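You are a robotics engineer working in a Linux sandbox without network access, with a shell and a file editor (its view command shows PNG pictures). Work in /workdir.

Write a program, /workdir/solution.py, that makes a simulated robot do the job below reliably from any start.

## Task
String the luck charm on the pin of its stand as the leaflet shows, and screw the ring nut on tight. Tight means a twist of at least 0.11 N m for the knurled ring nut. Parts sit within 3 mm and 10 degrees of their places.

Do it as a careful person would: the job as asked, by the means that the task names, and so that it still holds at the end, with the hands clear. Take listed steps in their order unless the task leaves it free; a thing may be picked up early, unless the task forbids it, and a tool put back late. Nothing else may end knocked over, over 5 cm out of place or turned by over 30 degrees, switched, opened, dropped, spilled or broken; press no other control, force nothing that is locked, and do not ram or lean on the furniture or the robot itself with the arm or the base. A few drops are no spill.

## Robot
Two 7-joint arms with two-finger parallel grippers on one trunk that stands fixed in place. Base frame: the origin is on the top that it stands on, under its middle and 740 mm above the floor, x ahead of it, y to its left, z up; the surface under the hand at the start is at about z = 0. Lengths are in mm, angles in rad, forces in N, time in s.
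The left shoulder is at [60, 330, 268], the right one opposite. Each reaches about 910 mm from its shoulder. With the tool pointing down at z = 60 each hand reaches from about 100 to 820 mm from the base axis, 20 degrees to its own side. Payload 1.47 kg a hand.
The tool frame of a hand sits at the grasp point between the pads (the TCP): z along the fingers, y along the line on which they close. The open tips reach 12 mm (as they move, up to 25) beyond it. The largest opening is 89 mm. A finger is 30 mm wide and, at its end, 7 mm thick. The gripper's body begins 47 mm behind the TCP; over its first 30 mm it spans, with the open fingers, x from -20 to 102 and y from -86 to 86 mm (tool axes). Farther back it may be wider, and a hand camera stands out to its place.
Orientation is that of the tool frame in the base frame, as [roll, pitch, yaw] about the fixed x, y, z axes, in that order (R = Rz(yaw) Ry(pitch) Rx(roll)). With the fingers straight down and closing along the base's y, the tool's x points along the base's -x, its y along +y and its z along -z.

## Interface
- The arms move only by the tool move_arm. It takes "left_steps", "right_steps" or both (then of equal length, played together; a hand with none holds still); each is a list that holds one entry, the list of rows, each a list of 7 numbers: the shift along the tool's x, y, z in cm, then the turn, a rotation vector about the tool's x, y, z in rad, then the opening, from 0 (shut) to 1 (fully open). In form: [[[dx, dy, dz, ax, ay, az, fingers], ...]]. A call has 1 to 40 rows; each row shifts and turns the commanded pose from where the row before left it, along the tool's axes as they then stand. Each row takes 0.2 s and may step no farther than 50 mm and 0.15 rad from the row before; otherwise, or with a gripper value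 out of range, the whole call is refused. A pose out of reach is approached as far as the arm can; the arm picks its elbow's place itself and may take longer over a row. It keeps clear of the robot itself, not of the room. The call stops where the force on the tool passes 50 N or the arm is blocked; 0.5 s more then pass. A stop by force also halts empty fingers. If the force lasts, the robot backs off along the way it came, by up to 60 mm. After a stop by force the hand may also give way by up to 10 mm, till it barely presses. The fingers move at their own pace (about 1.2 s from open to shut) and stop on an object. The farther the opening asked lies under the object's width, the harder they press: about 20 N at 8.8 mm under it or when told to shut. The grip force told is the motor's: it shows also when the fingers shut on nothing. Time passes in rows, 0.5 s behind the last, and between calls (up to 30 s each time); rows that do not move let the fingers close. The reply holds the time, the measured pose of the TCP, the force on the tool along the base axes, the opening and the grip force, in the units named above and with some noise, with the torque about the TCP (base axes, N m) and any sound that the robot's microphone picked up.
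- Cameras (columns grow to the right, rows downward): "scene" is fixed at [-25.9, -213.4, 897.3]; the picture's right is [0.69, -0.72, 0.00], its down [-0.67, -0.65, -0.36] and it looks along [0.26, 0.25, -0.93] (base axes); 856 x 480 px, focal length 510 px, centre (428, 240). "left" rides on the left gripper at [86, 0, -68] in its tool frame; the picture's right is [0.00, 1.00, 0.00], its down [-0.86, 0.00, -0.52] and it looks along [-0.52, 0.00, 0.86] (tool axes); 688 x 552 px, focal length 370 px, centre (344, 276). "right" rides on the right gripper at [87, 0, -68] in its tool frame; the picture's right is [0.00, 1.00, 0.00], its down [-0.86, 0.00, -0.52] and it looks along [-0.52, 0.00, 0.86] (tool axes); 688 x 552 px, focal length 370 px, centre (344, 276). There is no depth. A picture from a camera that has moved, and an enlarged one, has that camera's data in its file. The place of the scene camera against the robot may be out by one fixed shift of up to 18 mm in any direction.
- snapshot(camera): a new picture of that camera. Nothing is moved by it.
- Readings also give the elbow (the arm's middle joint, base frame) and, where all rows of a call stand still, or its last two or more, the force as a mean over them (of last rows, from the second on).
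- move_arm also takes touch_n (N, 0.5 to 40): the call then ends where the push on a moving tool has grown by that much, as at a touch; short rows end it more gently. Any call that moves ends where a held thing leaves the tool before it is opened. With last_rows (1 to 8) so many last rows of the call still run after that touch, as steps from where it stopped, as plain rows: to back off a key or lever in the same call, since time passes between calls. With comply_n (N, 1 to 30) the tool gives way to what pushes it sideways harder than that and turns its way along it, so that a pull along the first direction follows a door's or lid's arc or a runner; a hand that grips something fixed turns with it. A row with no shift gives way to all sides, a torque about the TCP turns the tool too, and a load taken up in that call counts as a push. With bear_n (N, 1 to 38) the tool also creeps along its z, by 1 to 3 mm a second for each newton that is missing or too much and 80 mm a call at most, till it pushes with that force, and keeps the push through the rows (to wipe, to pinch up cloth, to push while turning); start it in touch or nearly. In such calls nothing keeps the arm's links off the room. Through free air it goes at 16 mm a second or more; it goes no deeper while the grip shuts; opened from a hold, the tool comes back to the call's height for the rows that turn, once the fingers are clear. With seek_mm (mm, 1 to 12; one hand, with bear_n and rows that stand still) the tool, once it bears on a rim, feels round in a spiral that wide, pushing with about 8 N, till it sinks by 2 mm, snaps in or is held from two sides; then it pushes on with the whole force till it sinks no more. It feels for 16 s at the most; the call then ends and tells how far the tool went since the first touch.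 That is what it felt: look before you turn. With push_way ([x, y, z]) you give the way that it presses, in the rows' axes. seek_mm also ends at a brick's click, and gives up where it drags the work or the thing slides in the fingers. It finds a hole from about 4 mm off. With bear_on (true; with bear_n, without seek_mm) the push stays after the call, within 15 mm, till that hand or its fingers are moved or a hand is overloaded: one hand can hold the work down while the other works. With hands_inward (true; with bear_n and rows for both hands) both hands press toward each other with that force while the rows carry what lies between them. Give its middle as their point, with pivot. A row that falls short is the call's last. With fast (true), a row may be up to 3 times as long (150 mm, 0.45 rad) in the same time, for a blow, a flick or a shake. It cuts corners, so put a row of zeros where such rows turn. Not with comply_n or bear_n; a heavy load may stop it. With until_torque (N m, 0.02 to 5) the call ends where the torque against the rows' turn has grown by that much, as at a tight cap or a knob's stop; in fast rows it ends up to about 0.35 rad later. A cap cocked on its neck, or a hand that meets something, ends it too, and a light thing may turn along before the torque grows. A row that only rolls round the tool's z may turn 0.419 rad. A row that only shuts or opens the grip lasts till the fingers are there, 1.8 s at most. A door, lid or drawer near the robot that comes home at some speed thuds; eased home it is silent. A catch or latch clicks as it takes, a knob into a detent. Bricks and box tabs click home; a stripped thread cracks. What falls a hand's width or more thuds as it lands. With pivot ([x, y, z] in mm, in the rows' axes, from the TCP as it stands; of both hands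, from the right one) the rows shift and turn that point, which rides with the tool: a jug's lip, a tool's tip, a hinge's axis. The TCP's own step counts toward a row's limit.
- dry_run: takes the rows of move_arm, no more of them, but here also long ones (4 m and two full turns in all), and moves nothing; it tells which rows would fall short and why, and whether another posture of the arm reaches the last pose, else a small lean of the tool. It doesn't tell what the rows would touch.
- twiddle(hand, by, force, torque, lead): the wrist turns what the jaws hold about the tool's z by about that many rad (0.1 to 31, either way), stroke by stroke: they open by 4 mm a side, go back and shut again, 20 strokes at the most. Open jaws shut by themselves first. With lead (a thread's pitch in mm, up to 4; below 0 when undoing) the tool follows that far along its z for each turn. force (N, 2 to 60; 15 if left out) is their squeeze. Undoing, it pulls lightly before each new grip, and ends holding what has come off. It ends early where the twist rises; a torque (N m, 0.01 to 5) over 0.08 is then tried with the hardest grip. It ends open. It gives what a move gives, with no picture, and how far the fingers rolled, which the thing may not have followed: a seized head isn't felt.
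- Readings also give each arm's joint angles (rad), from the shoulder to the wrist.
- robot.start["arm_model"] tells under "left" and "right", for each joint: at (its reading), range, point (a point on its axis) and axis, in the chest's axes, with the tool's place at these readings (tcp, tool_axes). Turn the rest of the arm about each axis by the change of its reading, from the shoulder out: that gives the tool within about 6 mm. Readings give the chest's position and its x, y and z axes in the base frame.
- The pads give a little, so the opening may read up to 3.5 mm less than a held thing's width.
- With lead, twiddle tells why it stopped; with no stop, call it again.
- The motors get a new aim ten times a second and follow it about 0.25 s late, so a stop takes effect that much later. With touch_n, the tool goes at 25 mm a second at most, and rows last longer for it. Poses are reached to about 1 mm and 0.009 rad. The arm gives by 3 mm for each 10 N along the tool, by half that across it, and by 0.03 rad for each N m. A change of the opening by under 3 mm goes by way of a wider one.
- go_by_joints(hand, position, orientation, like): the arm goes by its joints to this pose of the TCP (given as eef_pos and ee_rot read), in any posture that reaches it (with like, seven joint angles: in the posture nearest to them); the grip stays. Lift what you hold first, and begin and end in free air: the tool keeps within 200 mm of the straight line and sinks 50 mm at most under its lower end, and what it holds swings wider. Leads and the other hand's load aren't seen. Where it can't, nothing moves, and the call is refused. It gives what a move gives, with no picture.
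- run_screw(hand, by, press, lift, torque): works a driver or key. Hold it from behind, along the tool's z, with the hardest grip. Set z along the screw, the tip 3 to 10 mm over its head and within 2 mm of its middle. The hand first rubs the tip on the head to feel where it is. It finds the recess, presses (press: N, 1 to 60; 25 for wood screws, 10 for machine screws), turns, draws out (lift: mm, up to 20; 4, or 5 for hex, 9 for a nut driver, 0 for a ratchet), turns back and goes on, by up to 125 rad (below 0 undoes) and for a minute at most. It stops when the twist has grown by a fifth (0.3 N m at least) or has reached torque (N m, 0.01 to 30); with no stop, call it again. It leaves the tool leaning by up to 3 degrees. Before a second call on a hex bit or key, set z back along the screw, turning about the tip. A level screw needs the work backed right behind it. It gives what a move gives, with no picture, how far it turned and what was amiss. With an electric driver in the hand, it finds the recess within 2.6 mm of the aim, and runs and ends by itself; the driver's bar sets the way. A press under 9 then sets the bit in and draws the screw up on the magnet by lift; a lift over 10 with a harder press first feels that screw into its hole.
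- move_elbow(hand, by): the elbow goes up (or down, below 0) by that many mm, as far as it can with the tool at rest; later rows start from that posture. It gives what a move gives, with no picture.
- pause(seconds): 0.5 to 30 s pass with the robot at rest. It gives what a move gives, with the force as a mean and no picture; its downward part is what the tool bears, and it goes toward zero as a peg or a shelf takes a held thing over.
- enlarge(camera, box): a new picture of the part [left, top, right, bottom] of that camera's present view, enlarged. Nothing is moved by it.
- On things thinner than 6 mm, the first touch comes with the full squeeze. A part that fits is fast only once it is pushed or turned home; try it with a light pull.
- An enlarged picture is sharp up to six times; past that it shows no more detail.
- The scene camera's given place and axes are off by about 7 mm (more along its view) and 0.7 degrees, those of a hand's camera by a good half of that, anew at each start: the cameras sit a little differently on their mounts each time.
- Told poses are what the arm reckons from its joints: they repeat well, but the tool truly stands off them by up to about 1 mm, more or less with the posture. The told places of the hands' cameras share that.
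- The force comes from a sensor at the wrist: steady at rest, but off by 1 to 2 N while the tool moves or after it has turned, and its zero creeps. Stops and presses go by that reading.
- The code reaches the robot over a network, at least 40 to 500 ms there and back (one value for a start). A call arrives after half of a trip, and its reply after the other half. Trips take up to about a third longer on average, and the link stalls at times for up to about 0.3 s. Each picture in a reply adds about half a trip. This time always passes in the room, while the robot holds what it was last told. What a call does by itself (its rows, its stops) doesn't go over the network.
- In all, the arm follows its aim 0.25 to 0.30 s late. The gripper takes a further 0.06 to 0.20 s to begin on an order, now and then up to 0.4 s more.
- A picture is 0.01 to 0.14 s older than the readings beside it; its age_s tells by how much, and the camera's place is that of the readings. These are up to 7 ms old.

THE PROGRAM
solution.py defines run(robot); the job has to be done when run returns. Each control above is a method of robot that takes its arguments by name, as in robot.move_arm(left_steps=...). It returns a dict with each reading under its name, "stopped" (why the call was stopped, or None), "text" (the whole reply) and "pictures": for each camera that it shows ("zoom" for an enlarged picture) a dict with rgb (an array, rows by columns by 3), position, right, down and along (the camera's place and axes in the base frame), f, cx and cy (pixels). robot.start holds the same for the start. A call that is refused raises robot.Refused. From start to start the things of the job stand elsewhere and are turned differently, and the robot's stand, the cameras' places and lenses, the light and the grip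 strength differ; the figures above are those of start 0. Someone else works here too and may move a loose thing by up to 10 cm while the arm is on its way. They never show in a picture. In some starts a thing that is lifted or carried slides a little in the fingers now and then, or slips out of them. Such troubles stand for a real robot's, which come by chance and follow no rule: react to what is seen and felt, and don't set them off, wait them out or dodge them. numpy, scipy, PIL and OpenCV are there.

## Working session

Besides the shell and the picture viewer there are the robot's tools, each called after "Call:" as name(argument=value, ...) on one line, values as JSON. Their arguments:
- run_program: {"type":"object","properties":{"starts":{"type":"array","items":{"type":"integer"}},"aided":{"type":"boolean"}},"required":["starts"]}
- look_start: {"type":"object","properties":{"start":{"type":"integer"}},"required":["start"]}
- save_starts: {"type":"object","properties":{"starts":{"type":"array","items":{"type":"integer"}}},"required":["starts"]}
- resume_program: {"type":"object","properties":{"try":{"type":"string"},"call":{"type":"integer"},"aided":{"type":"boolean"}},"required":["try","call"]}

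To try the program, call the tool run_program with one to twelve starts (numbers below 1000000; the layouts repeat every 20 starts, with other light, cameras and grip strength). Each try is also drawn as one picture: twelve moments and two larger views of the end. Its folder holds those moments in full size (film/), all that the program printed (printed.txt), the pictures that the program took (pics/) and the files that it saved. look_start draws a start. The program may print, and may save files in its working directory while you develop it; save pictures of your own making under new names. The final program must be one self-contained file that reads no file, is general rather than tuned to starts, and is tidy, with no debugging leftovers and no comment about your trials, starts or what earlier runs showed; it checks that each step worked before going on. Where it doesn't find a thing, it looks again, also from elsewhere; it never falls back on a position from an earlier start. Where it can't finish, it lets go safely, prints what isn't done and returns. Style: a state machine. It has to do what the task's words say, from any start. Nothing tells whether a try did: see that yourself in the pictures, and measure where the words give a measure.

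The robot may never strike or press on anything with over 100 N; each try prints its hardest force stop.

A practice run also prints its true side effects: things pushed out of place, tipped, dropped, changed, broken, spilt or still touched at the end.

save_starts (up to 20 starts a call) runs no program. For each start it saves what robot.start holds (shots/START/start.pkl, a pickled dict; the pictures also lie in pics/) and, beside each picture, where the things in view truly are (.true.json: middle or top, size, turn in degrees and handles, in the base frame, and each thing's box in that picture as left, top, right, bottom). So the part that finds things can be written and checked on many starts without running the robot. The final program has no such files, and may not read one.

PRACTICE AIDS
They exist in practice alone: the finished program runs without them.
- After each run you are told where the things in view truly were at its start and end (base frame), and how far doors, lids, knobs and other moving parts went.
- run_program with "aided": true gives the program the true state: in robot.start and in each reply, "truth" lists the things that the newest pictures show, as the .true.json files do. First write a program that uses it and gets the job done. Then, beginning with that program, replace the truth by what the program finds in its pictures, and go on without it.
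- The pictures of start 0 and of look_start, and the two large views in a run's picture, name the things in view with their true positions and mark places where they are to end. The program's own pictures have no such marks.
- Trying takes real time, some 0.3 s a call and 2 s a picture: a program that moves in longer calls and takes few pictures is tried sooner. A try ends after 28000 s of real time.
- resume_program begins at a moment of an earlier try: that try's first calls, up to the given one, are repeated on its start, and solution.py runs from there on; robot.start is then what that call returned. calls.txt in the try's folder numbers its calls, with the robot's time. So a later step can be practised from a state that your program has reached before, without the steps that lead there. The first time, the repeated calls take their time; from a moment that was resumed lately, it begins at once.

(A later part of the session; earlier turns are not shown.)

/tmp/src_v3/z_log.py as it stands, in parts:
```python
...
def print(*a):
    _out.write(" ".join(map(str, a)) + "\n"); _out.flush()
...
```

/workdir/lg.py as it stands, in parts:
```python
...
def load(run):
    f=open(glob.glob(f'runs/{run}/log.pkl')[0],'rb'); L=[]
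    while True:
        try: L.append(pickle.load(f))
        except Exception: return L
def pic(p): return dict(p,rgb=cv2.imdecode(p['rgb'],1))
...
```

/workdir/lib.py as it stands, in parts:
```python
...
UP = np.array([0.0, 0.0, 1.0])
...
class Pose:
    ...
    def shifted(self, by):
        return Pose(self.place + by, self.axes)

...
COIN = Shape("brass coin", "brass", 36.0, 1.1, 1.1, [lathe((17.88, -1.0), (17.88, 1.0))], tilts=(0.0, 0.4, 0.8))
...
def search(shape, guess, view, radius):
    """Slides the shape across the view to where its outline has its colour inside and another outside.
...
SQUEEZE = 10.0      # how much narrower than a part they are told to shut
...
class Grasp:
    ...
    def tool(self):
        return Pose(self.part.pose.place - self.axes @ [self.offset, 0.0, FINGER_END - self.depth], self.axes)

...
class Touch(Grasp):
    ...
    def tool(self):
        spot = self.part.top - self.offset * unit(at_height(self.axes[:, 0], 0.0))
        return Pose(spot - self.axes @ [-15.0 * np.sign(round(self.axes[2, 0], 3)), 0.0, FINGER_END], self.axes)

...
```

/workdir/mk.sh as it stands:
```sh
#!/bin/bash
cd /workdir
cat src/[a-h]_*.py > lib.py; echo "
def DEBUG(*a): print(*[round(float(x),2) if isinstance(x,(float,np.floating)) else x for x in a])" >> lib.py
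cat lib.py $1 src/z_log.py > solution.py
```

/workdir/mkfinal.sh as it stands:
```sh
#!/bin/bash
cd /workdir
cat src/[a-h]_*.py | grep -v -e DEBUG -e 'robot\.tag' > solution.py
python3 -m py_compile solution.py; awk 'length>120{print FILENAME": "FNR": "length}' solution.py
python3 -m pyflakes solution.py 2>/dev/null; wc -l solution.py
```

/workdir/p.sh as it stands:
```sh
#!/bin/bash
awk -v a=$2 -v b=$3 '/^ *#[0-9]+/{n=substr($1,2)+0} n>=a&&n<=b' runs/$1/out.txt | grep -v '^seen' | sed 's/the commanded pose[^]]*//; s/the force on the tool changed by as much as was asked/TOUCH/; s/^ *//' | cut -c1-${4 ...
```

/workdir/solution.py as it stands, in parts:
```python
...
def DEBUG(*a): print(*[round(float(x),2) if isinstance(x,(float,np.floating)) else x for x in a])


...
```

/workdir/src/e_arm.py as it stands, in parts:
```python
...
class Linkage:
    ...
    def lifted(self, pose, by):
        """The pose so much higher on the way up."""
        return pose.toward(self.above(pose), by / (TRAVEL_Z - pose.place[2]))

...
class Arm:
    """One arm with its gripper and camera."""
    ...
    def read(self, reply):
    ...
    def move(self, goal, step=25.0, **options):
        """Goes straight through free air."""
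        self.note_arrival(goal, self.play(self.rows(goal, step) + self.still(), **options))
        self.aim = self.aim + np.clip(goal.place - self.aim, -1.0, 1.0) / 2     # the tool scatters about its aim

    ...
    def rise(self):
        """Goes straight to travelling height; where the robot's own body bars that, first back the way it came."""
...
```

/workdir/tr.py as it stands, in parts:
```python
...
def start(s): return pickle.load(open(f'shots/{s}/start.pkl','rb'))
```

```bash
cd /workdir && grep -n -B22 -A3 "shut to" runs/036_start230/out.txt | sed 's/the commanded pose[^]]*//' | cut -c1-220; echo ------; grep -n -B24 -A3 "Setback" runs/036_start227/out.txt | sed 's/the commanded pose[^]]*//' | cut -c1-220 | head -70
```

```text
533-   #343 553s move_arm l 4  [306.4, 320.5, 247.5] F [-0.1, -0.3, 0.2] T 0.02 w 33.2 0.0 [ 0.  -0.8 -0.   2.7  0.   1.3 -1.1] 
534-   #344 556s move_arm l 4 {'touch_n': 7.0} [305.5, 320.0, 186.6] F [0.1, -0.2, -0.1] T 0.01 w 33.2 0.0 [ 0.  -0.8 -0.   2.8 -0.   1.1 -1.1] 
535-   #345 enlarge {'camera': 'left'} 
536-seen [304.36 319.96   8.35] [ 0. -0.  1.] 0.66 4.44
537-seen [304.28 320.33   8.2 ] [-0.04 -0.39  0.92] 0.68 4.53
538-seen [304.04 320.6    6.59] [-0.63  0.76 -0.14] 0.64 4.34
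539-seen [304.36 319.96   8.35] [ 0. -0.  1.] 0.66 4.44
540-seen [304.36 319.96   8.35] [ 0. -0.  1.] 0.66 4.44
541-   #346 563s move_arm l 6 {'touch_n': 7.0} [304.8, 320.1, 76.8] F [0.1, -0.1, 0.1] T 0.0 w 33.2 0.1 [ 0.1 -0.5 -0.   3.  -0.   0.7 -1.1] 
542-   #347 enlarge {'camera': 'left'} 
543-seen [304.73 319.29   8.99] [ 0. -0.  1.] 0.58 3.86
544-seen [304.61 319.41   8.82] [ 0.02 -0.    1.  ] 0.59 3.97
545-seen [304.14 320.52   7.27] [-0.49  0.83  0.27] 0.56 3.73
546-seen [304.72 319.29   8.97] [ 0. -0.  1.] 0.58 3.86
547-seen [304.7  319.31   8.93] [ 0. -0.  1.] 0.55 3.69
548-   #348 dry_run  every row is in reach
549-STATE PICK porcelain bead
550-   #349 566s move_arm l 2  [304.3, 319.8, 71.2] F [0.1, 0.2, 0.0] T 0.0 w 33.2 0.0 [ 0.1 -0.5 -0.   3.  -0.   0.6 -1.1] 
551-   #350 568s move_arm l 3 {'touch_n': 7.0} [304.2, 319.7, 33.9] F [-0.3, -0.1, -0.2] T 0.0 w 33.2 0.0 [ 0.1 -0.3 -0.   3.  -0.   0.4 -1.1] 
552-   #351 570s move_arm l 7 {'touch_n': 4.0} [305.0, 319.8, 26.4] F [0.1, -0.1, -0.1] T -0.01 w 33.2 0.1 [ 0.1 -0.3 -0.   3.  -0.   0.4 -1.1] 
553-   #352 enlarge {'camera': 'left'} 
554-   #353 572s move_arm l 1  [304.9, 319.7, 26.3] F [0.1, 0.1, 0.0] T 0.0 w 11.9 0.1 [ 0.1 -0.3 -0.   3.  -0.   0.4 -1.1] 
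555:Setback with the porcelain bead in PICK: the fingers have shut to 12 mm
556-STATE RECOVER porcelain bead
557-   #354 575s pause r 0 {'seconds': 2.0} [300.5, -519.7, 305.0] F [0.5, -0.1, 0.1] T 0.01 w 46.9 0.0 [-0.6 -0.6 -0.   2.4 -0.   1.4 -2.4] 
558-   #355 577s move_arm l 1  [304.9, 319.7, 26.3] F [0.3, 0.1, -0.1] T -0.01 w 33.2 0.0 [ 0.1 -0.3 -0.   3.  -0.   0.4 -1.1] 
------
398-   #252 336s move_arm r 4  [228.7, -292.8, 247.0] F [0.8, 0.7, -0.1] T -0.01 w 46.9 0.0 [ 0.2 -0.7  0.1  2.6 -0.1  1.7 -0.4] 
399-   #253 339s move_arm r 3 {'touch_n': 7.0} [219.5, -299.9, 198.6] F [0.0, -0.1, 0.1] T 0.0 w 46.9 0.1 [ 0.2 -0.8  0.1  2.7 -0.1  1.5 -0.4] 
400-   #254 enlarge {'camera': 'right'} 
401-seen [ 185.36 -325.06   20.32] [0. 0. 1.] 0.78 5.03
402-seen [ 185.34 -325.01   22.87] [ 0.25 -0.03  0.97] 0.42 2.76
403-seen [ 184.9  -325.26   21.32] [0.65 0.5  0.57] 0.4 2.65
404-seen [ 185.36 -325.06   20.32] [0. 0. 1.] 0.78 5.03
405-seen [ 185.36 -325.06   20.32] [0. 0. 1.] 0.78 5.03
406-   #255 344s move_arm r 6 {'touch_n': 7.0} [197.8, -314.3, 88.8] F [0.1, -0.1, 0.1] T -0.01 w 46.9 0.1 [ 0.2 -0.7  0.1  3.  -0.1  1.2 -0.3] 
407-   #256 enlarge {'camera': 'right'} 
408-seen [ 185.63 -324.82   19.94] [0. 0. 1.] 0.86 5.32
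409-seen [ 185.35 -328.28   21.01] [-0.05  0.38  0.92] 0.36 2.26
410-seen [ 180.49 -339.59   32.18] [-0.65  0.    0.76] 0.74 4.06
411-seen [ 185.63 -324.82   19.94] [0. 0. 1.] 0.86 5.32
412-seen [ 185.63 -324.82   19.94] [0. 0. 1.] 0.86 5.32
413-   #257 dry_run  every row is in reach
414-STATE PICK brass coin
415-   #258 346s move_arm r 2  [196.7, -316.5, 82.5] F [0.0, -0.1, -0.2] T 0.0 w 46.9 0.1 [ 0.2 -0.7  0.1  3.  -0.1  1.1 -0.3] 
416-   #259 348s move_arm r 3 {'touch_n': 7.0} [189.3, -321.9, 45.4] F [0.0, 0.1, 0.0] T 0.0 w 46.9 0.1 [ 0.2 -0.5  0.1  3.1 -0.1  1.  -0.3] 
417-   #260 350s move_arm r 7 {'touch_n': 4.0} [188.8, -322.3, 39.0] F [0.0, -0.2, 0.2] T -0.01 w 46.9 0.0 [ 0.2 -0.5  0.1  3.1 -0.1  0.9 -0.3] 
418-   #261 enlarge {'camera': 'right'} 
419-   #262 352s move_arm r 1  [188.8, -322.3, 39.0] F [-0.1, -0.1, 0.1] T 0.0 w 35.7 24.5 [ 0.2 -0.5  0.1  3.1 -0.1  0.9 -0.3] 
420-expected [ 3.09  0.08 20.3 ] [-0.39  0.   -0.92]
421-   #263 354s move_arm r 8  [193.4, -319.3, 63.9] F [-0.2, -0.1, 0.0] T -0.01 w 25.9 0.0 [ 0.2 -0.6  0.1  3.1 -0.1  1.1 -0.3] 
422:Setback with the brass coin in PICK: it has slipped out of the fingers
423-STATE RECOVER brass coin
424-   #264 356s pause r 0 {'seconds': 2.0} [193.3, -319.4, 63.8] F [0.0, -0.2, 0.0] T -0.01 w 25.9 0.0 [ 0.2 -0.6  0.1  3.1 -0.1  1.1 -0.3] 
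425-   #265 358s move_arm r 1  [193.2, -319.3, 63.7] F [0.1, -0.3, 0.1] T -0.02 w 46.9 0.1 [ 0.2 -0.6  0.1  3.1 -0.1  1.1 -0.3] 
```

```bash
cd /workdir && cat src/f_grasp.py; cat show.py
```

```text
# --------------------------------------------------------------------------------- grasp planning

SLACK = 11.0        # how much wider than a part the fingers open
SQUEEZE = 10.0      # how much narrower than a part they are told to shut


def righting_pitch(hole):
    """The pitch of the hand that best stands a part up on the table, if its hole points so in the tool frame."""
    return np.clip(np.arctan2(hole[0], -hole[2]), -0.55, 0.9) if abs(hole[1]) < 0.7 else 0.0


@dataclass(eq=False)
class Grasp:
    """A way to take a part."""
    part: Part
    arm: Arm
    axes: np.ndarray    # of the tool
    offset: float       # how far along the tool's x the part sits
    floor: float        # the height that the fingertips stay above

    @property
    def by_ends(self):
        """Whether a lying bead is taken by its flat ends."""
        return self.part.shape.bore is not None and abs(self.axes[:, 1] @ self.part.pose.axis) > 0.7

    @property
    def span(self):
        """How wide the part is between the fingers."""
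        return 2 * self.part.shape.foot if self.by_ends else self.part.shape.width

    @property
    def askew(self):
        """The sine of the angle by which the pads have to turn the part, so as to lie flat on it."""
        x, y, z = self.axes.T @ self.part.pose.axis
        return np.hypot(x, z) if self.by_ends else abs(y)

    @property
    def opening(self):
        return self.span + (SLACK if self.depth > 1.0 else SLACK / 2)

    @property
    def depth(self):
        """How far the tips get past the middle of the part, as the floor lets their lower corner go."""
        rise, _, drop = self.axes[2]
        spare = self.part.pose.place[2] - self.floor - 1.8 - (15.0 * abs(rise) + self.offset * rise)
        return min(spare / -drop, 9.0, self.part.shape.foot + 6.0)

    @property
    def tool(self):
        return Pose(self.part.pose.place - self.axes @ [self.offset, 0.0, FINGER_END - self.depth], self.axes)

    def over(self, height):
        return self.arm.linkage.lifted(self.tool, height)

    def awkwardness(self):
        """A cost for slanting and off-centre holds, for reaching across, and for a poor hold."""
        place = self.part.pose.place
        roll = self.arm.side * (yaw_of(self.axes) - self.arm.linkage.bearing(place)) % (2 * np.pi)
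        across = max(0.0, 30.0 - self.arm.side * place[1])
        return (abs(self.axes[2, 0]) + abs(self.offset / 12.0) ** 3 + (across / 150.0) ** 2 + 0.02 * abs(roll - 2.0)
                + self.weakness())

    def weakness(self):
        """A cost for a shallow hold, and for one in which the hole does not lie along the fingers."""
        hole, askew = self.axes.T @ self.part.pose.axis, self.askew
        hole = -hole if hole[2] > 0.0 and self.part.shape is not NUT else hole
        if askew > 0.6 or self.depth < -0.5 - 0.4 * self.part.shape.foot:
            return np.inf
        lean = np.arctan2(np.hypot(hole[0], hole[1]), -hole[2])
        unrighted = max(0.0, lean - abs(righting_pitch(hole)) - 0.3)
        shallow = 0.2 * max(0.0, 6.0 - self.depth) + 0.03 * abs(self.offset) * max(0.0, -self.depth)
        return lean + lean ** 2 + 1.5 * unrighted + 2.0 * askew + 6.0 * askew ** 2 + shallow

    def crowding(self, obstacles):
        """A cost for lack of room, and for fingertips that would shut across the edge of the floor."""
        room = roominess(self.tool, hand_points(self.opening), standing_over(self.floor, obstacles))
        tips = self.tool.apply([[0.0, side * self.opening / 2, FINGER_END] for side in (-1, 1)])
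        edge = self.depth < 3.0 and any(block.level_gap(tips).max() > -3.0 for block in obstacles
                                        if isinstance(block, Block) and block.size[2] == self.floor)
        return 3.0 * (1.0 - room) ** 2 + 2.0 * edge if room > 0.0 else np.inf

    def has_way_in(self, obstacles):
        """Whether the way down, which may slant, is about as free as the grasp itself."""
        hand, obstacles = hand_points(self.opening), standing_over(self.floor, obstacles)
        rooms = [roominess(self.over(height), hand, obstacles) for height in (0, 10, 20, 35, *range(50, 240, 30))]
        return min(rooms) > rooms[0] / 2

    def resembles(self, other):
        return (self.arm is other.arm and level_distance(self.part.pose.place, other.part.pose.place) < 15.0
                and np.trace(self.axes.T @ other.axes) > 2.8)


class Touch(Grasp):
    """A way to set the shut fingertips on a part, so as to draw it along: the last resort."""
    opening = 6.0

    @property
    def tool(self):
        spot = self.part.top - self.offset * unit(at_height(self.axes[:, 0], 0.0))
        return Pose(spot - self.axes @ [-15.0 * np.sign(round(self.axes[2, 0], 3)), 0.0, FINGER_END], self.axes)

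    def weakness(self):
        if self.part.shape in DISCS:
            return 4.0
        return np.inf if self.offset and abs(self.axes[2, 0]) > 0.01 else 8.5

    def resembles(self, other):
        return isinstance(other, Touch) and level_distance(self.part.pose.place, other.part.pose.place) < 15.0


class Glance(Grasp):
    """No hold at all, but a place from which to see better how a part lies."""

    @property
    def tool(self):
        return Pose(self.part.pose.place + 70.0 * UP, self.axes)

    def weakness(self):
        return np.inf if self.offset else 11.5


def surroundings(part, scene, arms, within=280.0):
    """The obstacles near the part."""
    obstacles = scene.obstacles(without=part)
    for arm, (z, radius) in product(arms, ((15.0, 64.0), (340.0, 50.0))):
        obstacles.append(Column(at_height(arm.linkage.shoulder, z), radius))
    return [obstacle for obstacle in obstacles if obstacle.gap(part.pose.place) < within]


def plan_grasps(part, scene, arms, failed=(), dearest=14.0, pitches=np.arange(-6, 11) / 10):
    """Yields grasps that have room and are in reach, the best first; those like a failed one come later."""
    around = surroundings(part, scene, arms)
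    floors = {min(scene.floor(part.pose.place, within), part.pose.place[2]) for within in (-15.0, 0.0, 45.0)}
    queue = []
    for turn_number, (arm, yaw, pitch) in enumerate(product(arms, np.arange(0, 360, 7.5), pitches)):
        axes = tool_axes(np.radians(yaw), pitch)
        for kind, offset, floor in product((Grasp, Touch, Glance), (-10, -7, -4, 0, 4, 7, 10), floors):
            grasp = kind(part, arm, axes, offset, floor)
            if grasp.weakness() < dearest:
                cost = grasp.awkwardness() + 1.5 * sum(map(grasp.resembles, failed))
                queue.append((cost, len(queue), False, (turn_number, kind), grasp))
    heapq.heapify(queue)
    tried = set()
    while queue and queue[0][0] < dearest:
        cost, number, complete, family, grasp = heapq.heappop(queue)
        if family in tried:
            continue
        if not complete:
            heapq.heappush(queue, (cost + grasp.crowding(around), number, True, family, grasp))
            continue
        tried.add(family)
        if grasp.arm.linkage.reaches(grasp.tool) and grasp.has_way_in(around):
            yield grasp


def plan_haul(touch, scene, arms):
    """The shortest free way along which the touched part can be drawn to where it is easy to take."""
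    arm, part, hand = touch.arm, touch.part, hand_points(touch.opening)
    start, radius = part.pose.place, part.shape.width / 2
    around = standing_over(scene.floor(start, 0.0), surroundings(part, scene, arms, 400.0))
    gaps = np.minimum([obstacle.gap(start) - 1.0 for obstacle in around], radius)
    for distance, direction in product(range(30, 181, 15), circle(1.0, count=24)):
        ways = np.outer(np.linspace(5.0, distance, distance // 8), direction)
        floor = scene.floor(start + ways[-1], radius)
        goal, end = at_rest(part.shape, part.pose.shifted(ways[-1]), floor), touch.tool.shifted(ways[-1])
        if (floor == scene.floor(goal.pose.place, -radius) and floor < start[2]
                and all(obstacle.gap(start + ways).min() >= gap for obstacle, gap in zip(around, gaps))
                and all(roominess(touch.tool.shifted(way), hand, around) > 0.0 for way in ways)
                and any(plan_grasps(goal, scene, arms, dearest=2.0 if goal.pose.axis[2] > 0.5 else 6.0, pitches=[0.0]))
                and arm.linkage.reaches(end) and arm.can_go(touch.tool, end, arm.linkage.above(end))):
            return ways[-1]
    raise Trouble("there is no way to draw it out")
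import lg,lib,mont,sys,cv2,numpy as np
run=sys.argv[1]; ns=[int(a) for a in sys.argv[2:]]
L,A,V=lg.views(run,lib)
if not ns:
    print([(v.n,v.tag[:4]) for v in V if v.kind=='enlarge'])
ims=[]
for v in V:
    if v.n in ns:
        im=lg.bgr(v); cv2.putText(im,'%d %s'%(v.n,v.tag),(5,25),0,.8,(0,255,255),2); ims.append(im)
        key=v.tag.split()[1]
        print(v.n,[(t['centre'],t['tilt'],t['yaw']) for t in v.truth or [] if key in t['name'] and 'stand' not in t['name']])
if ims: mont.mont(ims,'v/m.png',3 if len(ims)<7 else 4,520 if len(ims)<7 else 420)
```

```bash
cd /workdir && python3 - <<'E'
import lg,cv2,numpy as np
I=[]
for run,ns in(('036_start230',(347,352)),('036_start227',(256,261))):
    L=lg.load(run)
    for n in ns: I.append(cv2.resize(lg.pic(list(L[n][2]['pictures'].values())[0])['rgb'][...,::-1],(516,414)))
cv2.imwrite('v/m.png',np.vstack([np.hstack(I[:2]),np.hstack(I[2:])]))
E
grep -n "^porcelain bead\|^brass coin" runs/036_start230/out.txt runs/036_start227/out.txt; ./p.sh 036_start227 290 312 200 | grep -v "^stand\|^board"
```

```text
runs/036_start230/out.txt:43:brass coin 1.0 [ 186. -226.    0.]
runs/036_start230/out.txt:44:brass coin 1.0 [ 186. -150.    0.]
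runs/036_start230/out.txt:48:porcelain bead 0.98 [306. 320.   0.]
runs/036_start230/out.txt:593:porcelain bead 0.99 [258. 342.   0.]
runs/036_start227/out.txt:36:brass coin 0.99 [ 186. -326.    0.]
runs/036_start227/out.txt:37:brass coin 0.99 [ 186. -252.    0.]
runs/036_start227/out.txt:41:porcelain bead 0.99 [318. 248.   0.]
runs/036_start227/out.txt:458:brass coin 1.0 [ 196. -314.    0.]
runs/036_start227/out.txt:460:porcelain bead 1.0 [318. 248.   0.]
#290 snapshot {'camera': 'left'} 
#291 393s go_by_joints l 0  [300.9, 329.7, 305.2] F [0.3, -0.6, -0.5] T 0.0 w 37.1 0.0 [ 0.2 -0.7  0.2  2.4 -0.3  1.6  2.1] 
#292 snapshot {'camera': 'left'} 
leaflet 0.63 [ 420.11 -109.07    0.  ] -1.0
brass coin 1.0 [ 196. -314.    0.]
amber bead 0.98 [238.  34.   0.]
porcelain bead 1.0 [318. 248.   0.]
ring nut 0.85 [ 272. -406.    0.]
onyx bead 0.87 [168. 164.   0.]
brightness [238.  34.   0.] [1.67 1.88 2.01 2.35]
brightness [ 272. -406.    0.] [0.93 1.04 1.23 2.  ]
STATE APPROACH brass coin
#293 409s go_by_joints l 0  [300.3, 539.7, 305.6] F [0.1, -0.3, -0.1] T -0.02 w 37.1 0.1 [-0.7 -0.6 -0.   2.3 -0.   1.4 -2.4] 
#294 dry_run  every row is in reach
#295 412s go_by_joints r 0  [220.6, -282.0, 304.9] F [0.2, -0.2, 0.1] T -0.01 w 46.9 0.0 [ 0.2 -0.8  0.2  2.4 -0.1  1.8 -0.6] 
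#296 dry_run  every row is in reach
grasp Gright [ 196.  -314.    19.1] -2.23 -0.4 4 8.0 5.45 1.1
#297 414s move_arm r 4  [216.0, -287.7, 247.0] F [-0.2, -0.2, 0.1] T 0.0 w 46.9 0.0 [ 0.2 -0.8  0.2  2.6 -0.   1.7 -0.6] 
#298 416s move_arm r 3 {'touch_n': 7.0} [211.5, -294.3, 199.0] F [0.1, 0.0, 0.2] T 0.01 w 46.9 0.1 [ 0.2 -0.9  0.2  2.8 -0.   1.5 -0.6] 
#299 enlarge {'camera': 'right'} 
#300 422s move_arm r 6 {'touch_n': 7.0} [203.0, -302.8, 88.5] F [0.0, -0.1, 0.0] T -0.01 w 46.9 0.0 [ 0.2 -0.7  0.3  3.  -0.   1.1 -0.5] 
#301 enlarge {'camera': 'right'} 
#302 dry_run  every row is in reach
STATE PICK brass coin
#303 424s move_arm r 2  [201.7, -305.9, 83.1] F [0.1, 0.1, 0.0] T -0.01 w 46.9 0.0 [ 0.2 -0.7  0.3  3.  -0.   1.1 -0.5] 
#304 426s move_arm r 3 {'touch_n': 7.0} [198.4, -309.5, 45.8] F [0.0, -0.1, 0.1] T 0.0 w 46.9 0.0 [ 0.2 -0.5  0.3  3.1 -0.   0.9 -0.5] 
#305 429s move_arm r 12 {'touch_n': 4.0} [199.2, -310.1, 35.5] F [0.0, 0.2, 0.6] T 0.01 w 47.2 0.4 [ 0.2 -0.5  0.3  3.1 -0.1  0.9 -0.5] ["stopped in row 12 (right hand): TOUCH; ]
#306 430s move_arm r 3 {'touch_n': 4.0} [199.0, -310.2, 35.5] F [-0.5, -0.2, 1.1] T -0.01 w 46.9 0.1 [ 0.2 -0.5  0.3  3.1 -0.1  0.9 -0.5] ["stopped in row 3 (right hand): TOUCH; ]
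#307 enlarge {'camera': 'right'} 
#308 432s move_arm r 1  [199.6, -310.2, 36.5] F [0.3, -0.4, 3.7] T 0.0 w 36.0 24.0 [ 0.2 -0.5  0.3  3.1 -0.1  0.9 -0.5] 
expected [ 2.11 -1.24 21.63] [-0.01  0.   -1.  ]
#309 434s move_arm r 8  [200.7, -308.1, 60.9] F [0.1, 0.1, -0.5] T -0.01 w 36.0 23.8 [ 0.2 -0.6  0.3  3.1 -0.   1.  -0.5] 
#310 enlarge {'camera': 'right'} 
held [ 4.43 -0.11 20.15] [ 0.02  0.04 -1.  ] 0.86
STATE FIND_PIN brass coin
#311 dry_run  every row is in reach
#312 dry_run  every row is in reach
```

View /workdir/v/m.png

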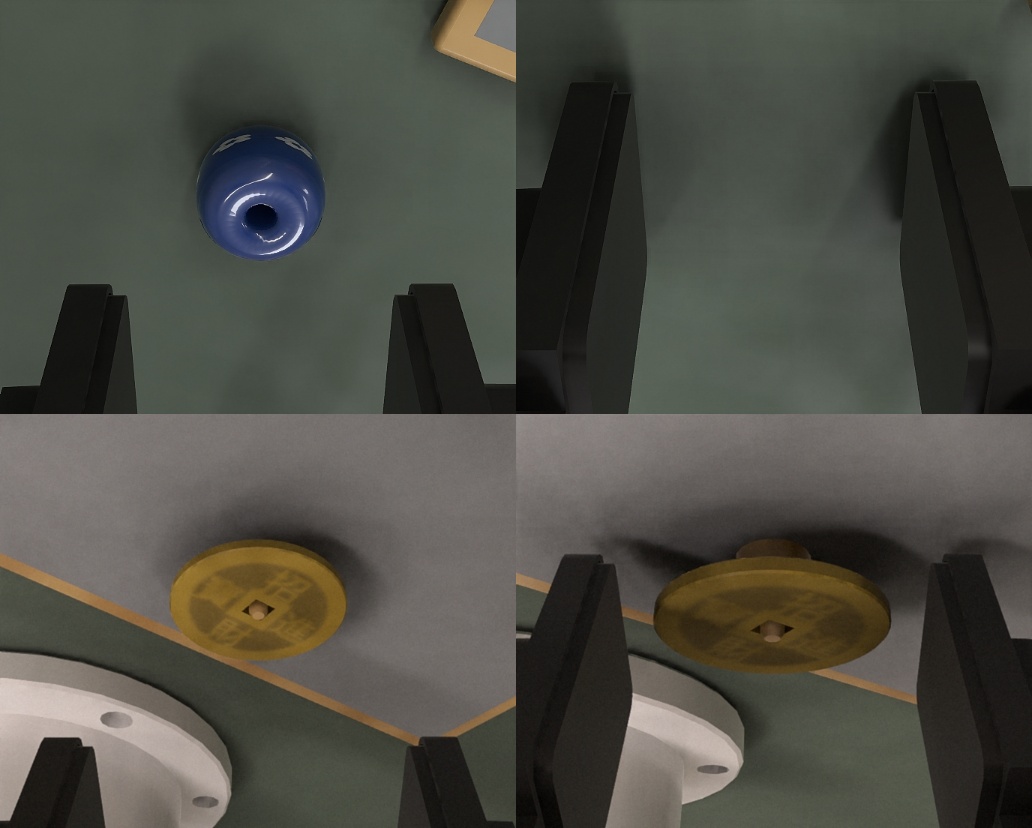

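```bash
cd /workdir && cat > t_sl.py <<'E'
import re,glob,numpy as np
np.set_printoptions(precision=2,suppress=True)
num=lambda s: np.array([float(x) for x in re.findall(r'-?\d+\.?\d*',s)])
R=[]
for f in sorted(glob.glob('runs/0[23]*/out.txt')):
    T=open(f).read().split('\n')
    for i,l in enumerate(T):
        if l.startswith('STATE PICK'): name=l[11:]
        if l.startswith('expected') and ('coin' in name or 'jade' in name):
            try:
                a=num(re.search(r'\[(.*?)\]',T[i-1]).group(1)); b=num(re.search(r'\[(.*?)\]',T[i+1]).group(1))
            except Exception: continue
            if a[2]<36.8 and abs(num(l)[3])>0.2 or a[2]<34: continue
            e=num(l); h=next((x for x in T[i+2:i+4] if x.startswith('held')),None)
            R.append((np.hypot(*(b-a)[:2]),f.split('/')[1],name,a[2],None if h is None else num(h)[:6]-e[:6]))
for r in sorted(R,key=lambda r:-r[0])[:24]: print(round(r[0],1),*r[1:])
st=[r for r in R if r[0]<1.5]
print(len(st),sum(r[4] is None for r in st),np.median(np.abs([r[4] for r in st if r[4] is not None]),axis=0))
E
python3 t_sl.py
```

```text
5.5 036_start227 brass coin 39.0 None
3.9 036_start233 brass coin 39.0 [-0.74  0.47  1.05  0.01  0.    0.  ]
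2.4 036_start227 brass coin 36.5 [ 2.32  1.13 -1.48  0.03  0.04  0.  ]
1.2 025_start117 brass coin 37.2 [0.01 0.25 0.53 0.   0.   0.  ]
1.1 025_start116 jade disc 38.4 [ 0.08  0.11 -0.58  0.01  0.02  0.  ]
1.0 020_start1 brass coin 38.3 [-0.57  0.36  0.4   0.01 -0.01  0.  ]
1.0 036_start214 brass coin 38.5 [ 0.14 -0.02 -0.42  0.    0.    0.  ]
1.0 025_start109 brass coin 37.5 [ 0.44  0.07 -1.47  0.    0.01  0.  ]
0.9 025_start133 jade disc 38.5 [ 0.43  0.31 -0.26  0.01 -0.01  0.  ]
0.9 036_start214 jade disc 38.2 [ 0.24  0.04 -0.18  0.01  0.01  0.  ]
0.9 025_start115 brass coin 36.9 [0.02 0.52 0.35 0.02 0.02 0.  ]
0.8 021_start11 brass coin 37.2 [-0.22 -0.06  0.14  0.02  0.    0.  ]
0.8 025_start116 brass coin 37.2 [ 0.66  0.43 -0.81  0.02  0.    0.  ]
0.8 021_start27 brass coin 38.4 [-0.51  0.14  1.    0.03 -0.01 -0.01]
0.8 025_start127 jade disc 38.2 [-0.23  0.18  0.63  0.01 -0.01  0.  ]
0.8 036_start227 jade disc 37.6 [ 0.35  0.58 -0.52  0.01  0.    0.  ]
0.8 025_start115 jade disc 39.3 [-0.63 -0.08  0.25  0.01 -0.01  0.  ]
0.7 026_start108 jade disc 38.0 [ 0.65  0.6  -1.11  0.01  0.    0.  ]
0.7 026_start114 jade disc 38.7 [ 1.02  0.7  -2.08  0.01 -0.01 -0.01]
0.7 026_start106 brass coin 37.2 [ 0.46  0.52  0.72  0.04 -0.    0.  ]
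0.7 036_start229 jade disc 38.3 [0.07 0.93 0.1  0.01 0.   0.  ]
0.7 021_start11 jade disc 38.3 [ 0.32 -0.62  0.36 -0.01  0.01  0.  ]
0.7 021_start16 brass coin 37.3 [ 1.   -0.18 -0.47  0.04  0.    0.  ]
0.7 026_start108 jade disc 38.7 [ 1.02 -0.07 -1.04  0.    0.01  0.  ]
126 1 [0.35 0.29 0.57 0.01 0.   0.  ]
```

```bash
cd /workdir && grep -n "^26[1-4] " runs/036_start227/calls.txt; cat > src/x_lift.py <<'E'

def run(robot):
    robot.start.setdefault("pictures", {})
    for name in ("left", "right"):
        robot.start["pictures"][name] = robot.snapshot(camera=name)["pictures"][name]
    arm = Arm(robot, "right")
    arm.opening = COIN.width - SQUEEZE
    arm.move(arm.tool.shifted(7.0 * UP), step=3.0)
    arm.move(arm.linkage.lifted(arm.tool, 25.0), step=4.0)
    arm.rise()
E
cat src/x_last.py; ./mk.sh src/x_lift.py
```

```text
261:261 350.3 s enlarge
262:262 351.7 s move_arm
263:263 353.9 s move_arm
264:264 356.5 s pause


# dev: go on with so many parts finished
_init = Job.__init__
def _start(self, robot):
    import pickle
    robot.start = dict(robot.start, pictures={h: robot.snapshot(camera=h)['pictures'][h] for h in ('left', 'right')})
    print(list(robot.start))
    old = pickle.load(open('/workdir/runs/026_start108/log.pkl', 'rb'))[2]
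    for k in ('arm_model', 'chest position', 'chest axes'): robot.start.setdefault(k, old[k])
    _init(self, robot); self.finished = FINISHED
    for arm in self.arms: arm.opening = arm.width
Job.__init__ = _start
FINISHED, PATIENCE = 7, 5
```

Call:
resume_program(try="036_start227", call=262)

```text
start 227: the program crashed; ended at 356 s after 4 calls; force stops 0; side effects: none; picture: runs/038_start227/film.png
truly, at the start (base frame, mm): stringing stand middle [189.0, -124.0, 106.0], turned -93.0 degrees; large brass coin middle [185.0, -250.0, 19.0], turned -90.0 degrees; jade disc middle [255.0, -250.0, 23.0], turned -90.0 degrees; lacquer bead middle [337.0, 164.0, 13.0], turned 123.0 degrees; jade disc middle [255.0, -325.0, 23.0], turned -90.0 degrees; large brass coin middle [185.0, -325.0, 19.0], turned -90.0 degrees; knurled ring nut middle [272.0, -403.0, 27.0], turned 141.0 degrees; luck charm leaflet middle [419.0, -108.0, 133.0], turned -91.0 degrees; amber bead middle [238.0, 34.0, 18.0], turned -90.0 degrees; bead board middle [203.0, 99.0, 4.0], turned -90.0 degrees; coin board middle [220.0, -315.0, 11.0], turned -90.0 degrees; braiding stand leaflet middle [431.0, -355.0, 813.0], turned -90.0 degrees
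truly, at the end (base frame, mm): stringing stand middle [189.0, -124.0, 106.0], turned -93.0 degrees; jade disc middle [189.0, -124.0, 143.0], turned -44.0 degrees; lacquer bead middle [190.0, -124.0, 160.0], turned 20.0 degrees; jade disc middle [189.0, -124.0, 178.0], turned -43.0 degrees; large brass coin middle [201.0, -310.0, 14.0], turned -96.0 degrees; knurled ring nut middle [272.0, -403.0, 27.0], turned 141.0 degrees; coin board middle [220.0, -315.0, 11.0], turned -90.0 degrees; luck charm leaflet middle [419.0, -108.0, 133.0], turned -91.0 degrees; red t-shirt middle [99.0, 657.0, 43.0], its own corners (two of the hem, then the upper outer ends) [[18.0, 669.0, 7.0], [107.0, 684.0, 6.0], [118.0, 557.0, 6.0], [45.0, 733.0, 7.0]], the middle of its top edge [187.0, 597.0, 7.0], 16% lying open; bead board middle [203.0, 99.0, 4.0], turned -90.0 degrees; bamboo washing basket middle [0.0, 650.0, 38.0], turned -90.0 degrees
Traceback (most recent call last):
  File "solution.py", line 1718, in run
    try: _run(_Proxy(robot))
         ~~~~^^^^^^^^^^^^^^^
  File "solution.py", line 1678, in run
    arm.move(arm.linkage.lifted(arm.tool, 25.0), step=4.0)
    ~~~~~~~~^^^^^^^^^^^^^^^^^^^^^^^^^^^^^^^^^^^^^^^^^^^^^^
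  File "solution.py", line 935, in move
    self.note_arrival(goal, self.play(self.rows(goal, step) + self.still(), **options))
    ~~~~~~~~~~~~~~~~~^^^^^^^^^^^^^^^^^^^^^^^^^^^^^^^^^^^^^^^^^^^^^^^^^^^^^^^^^^^^^^^^^^
  File "solution.py", line 941, in note_arrival
    raise Trouble(f"the {self.name} arm was {stopped}")
<run_path>.Trouble: the right arm was stopped in row 8 (right hand): the held thing left the tool; the commanded pose is now the measured one
```

```bash
cd /workdir && head -6 runs/038_start227/out.txt | cut -c1-250; python3 - <<'E'
import lg
L=lg.load('036_start227'); print(L[263][2]['text'][-400:])
E
```

```text
   #1 snapshot {'camera': 'left'} 
   #2 snapshot {'camera': 'right'} 
   #3 353s move_arm r 4  [188.4, -322.6, 45.9] F [0.1, -0.2, -0.2] T -0.02 w 35.7 24.8 [ 0.2 -0.6  0.1  3.1 -0.1  1.  -0.3] 
   #4 356s move_arm r 8  [192.8, -319.7, 70.7] F [0.1, -0.3, 0.2] T -0.02 w 25.9 0.0 [ 0.2 -0.7  0.1  3.1 -0.1  1.1 -0.3] ['stopped in row 8 (right hand): the held thing left the tool; the commanded pose is now the measured one']
Traceback (most recent call last):
  File "solution.py", line 1718, in run
, 0.4, 0.649]
right_ft_force: [-0.2, -0.1, 0.0]
right_wrist_torque: [0.0, -0.02, -0.01]
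right_width: 25.9
right_grip_force: 0.0
right_joint angles: [0.187, -0.613, 0.133, 3.075, -0.075, 1.051, -0.319]
right_elbow: [-65.0, -347.0, 538.0]
right joints allow a turn about the tool's z of: [2.269, -2.269]
chest position: [0.0, -0.1, 268.0]
chest axes: [[1.0, 0.0, 0.0], [0.0, 1.0, 0.0], [0.0, 0.0, 1.0]]
```

```bash
cd /workdir && ./mkfinal.sh && wc -l solution.py && grep -c "DEBUG\|\.tag\|open(" solution.py; cp solution.py /tmp/final_v4.py; cp -r src /tmp/src_v4
```

```text
1651 solution.py
1651 solution.py
0
```

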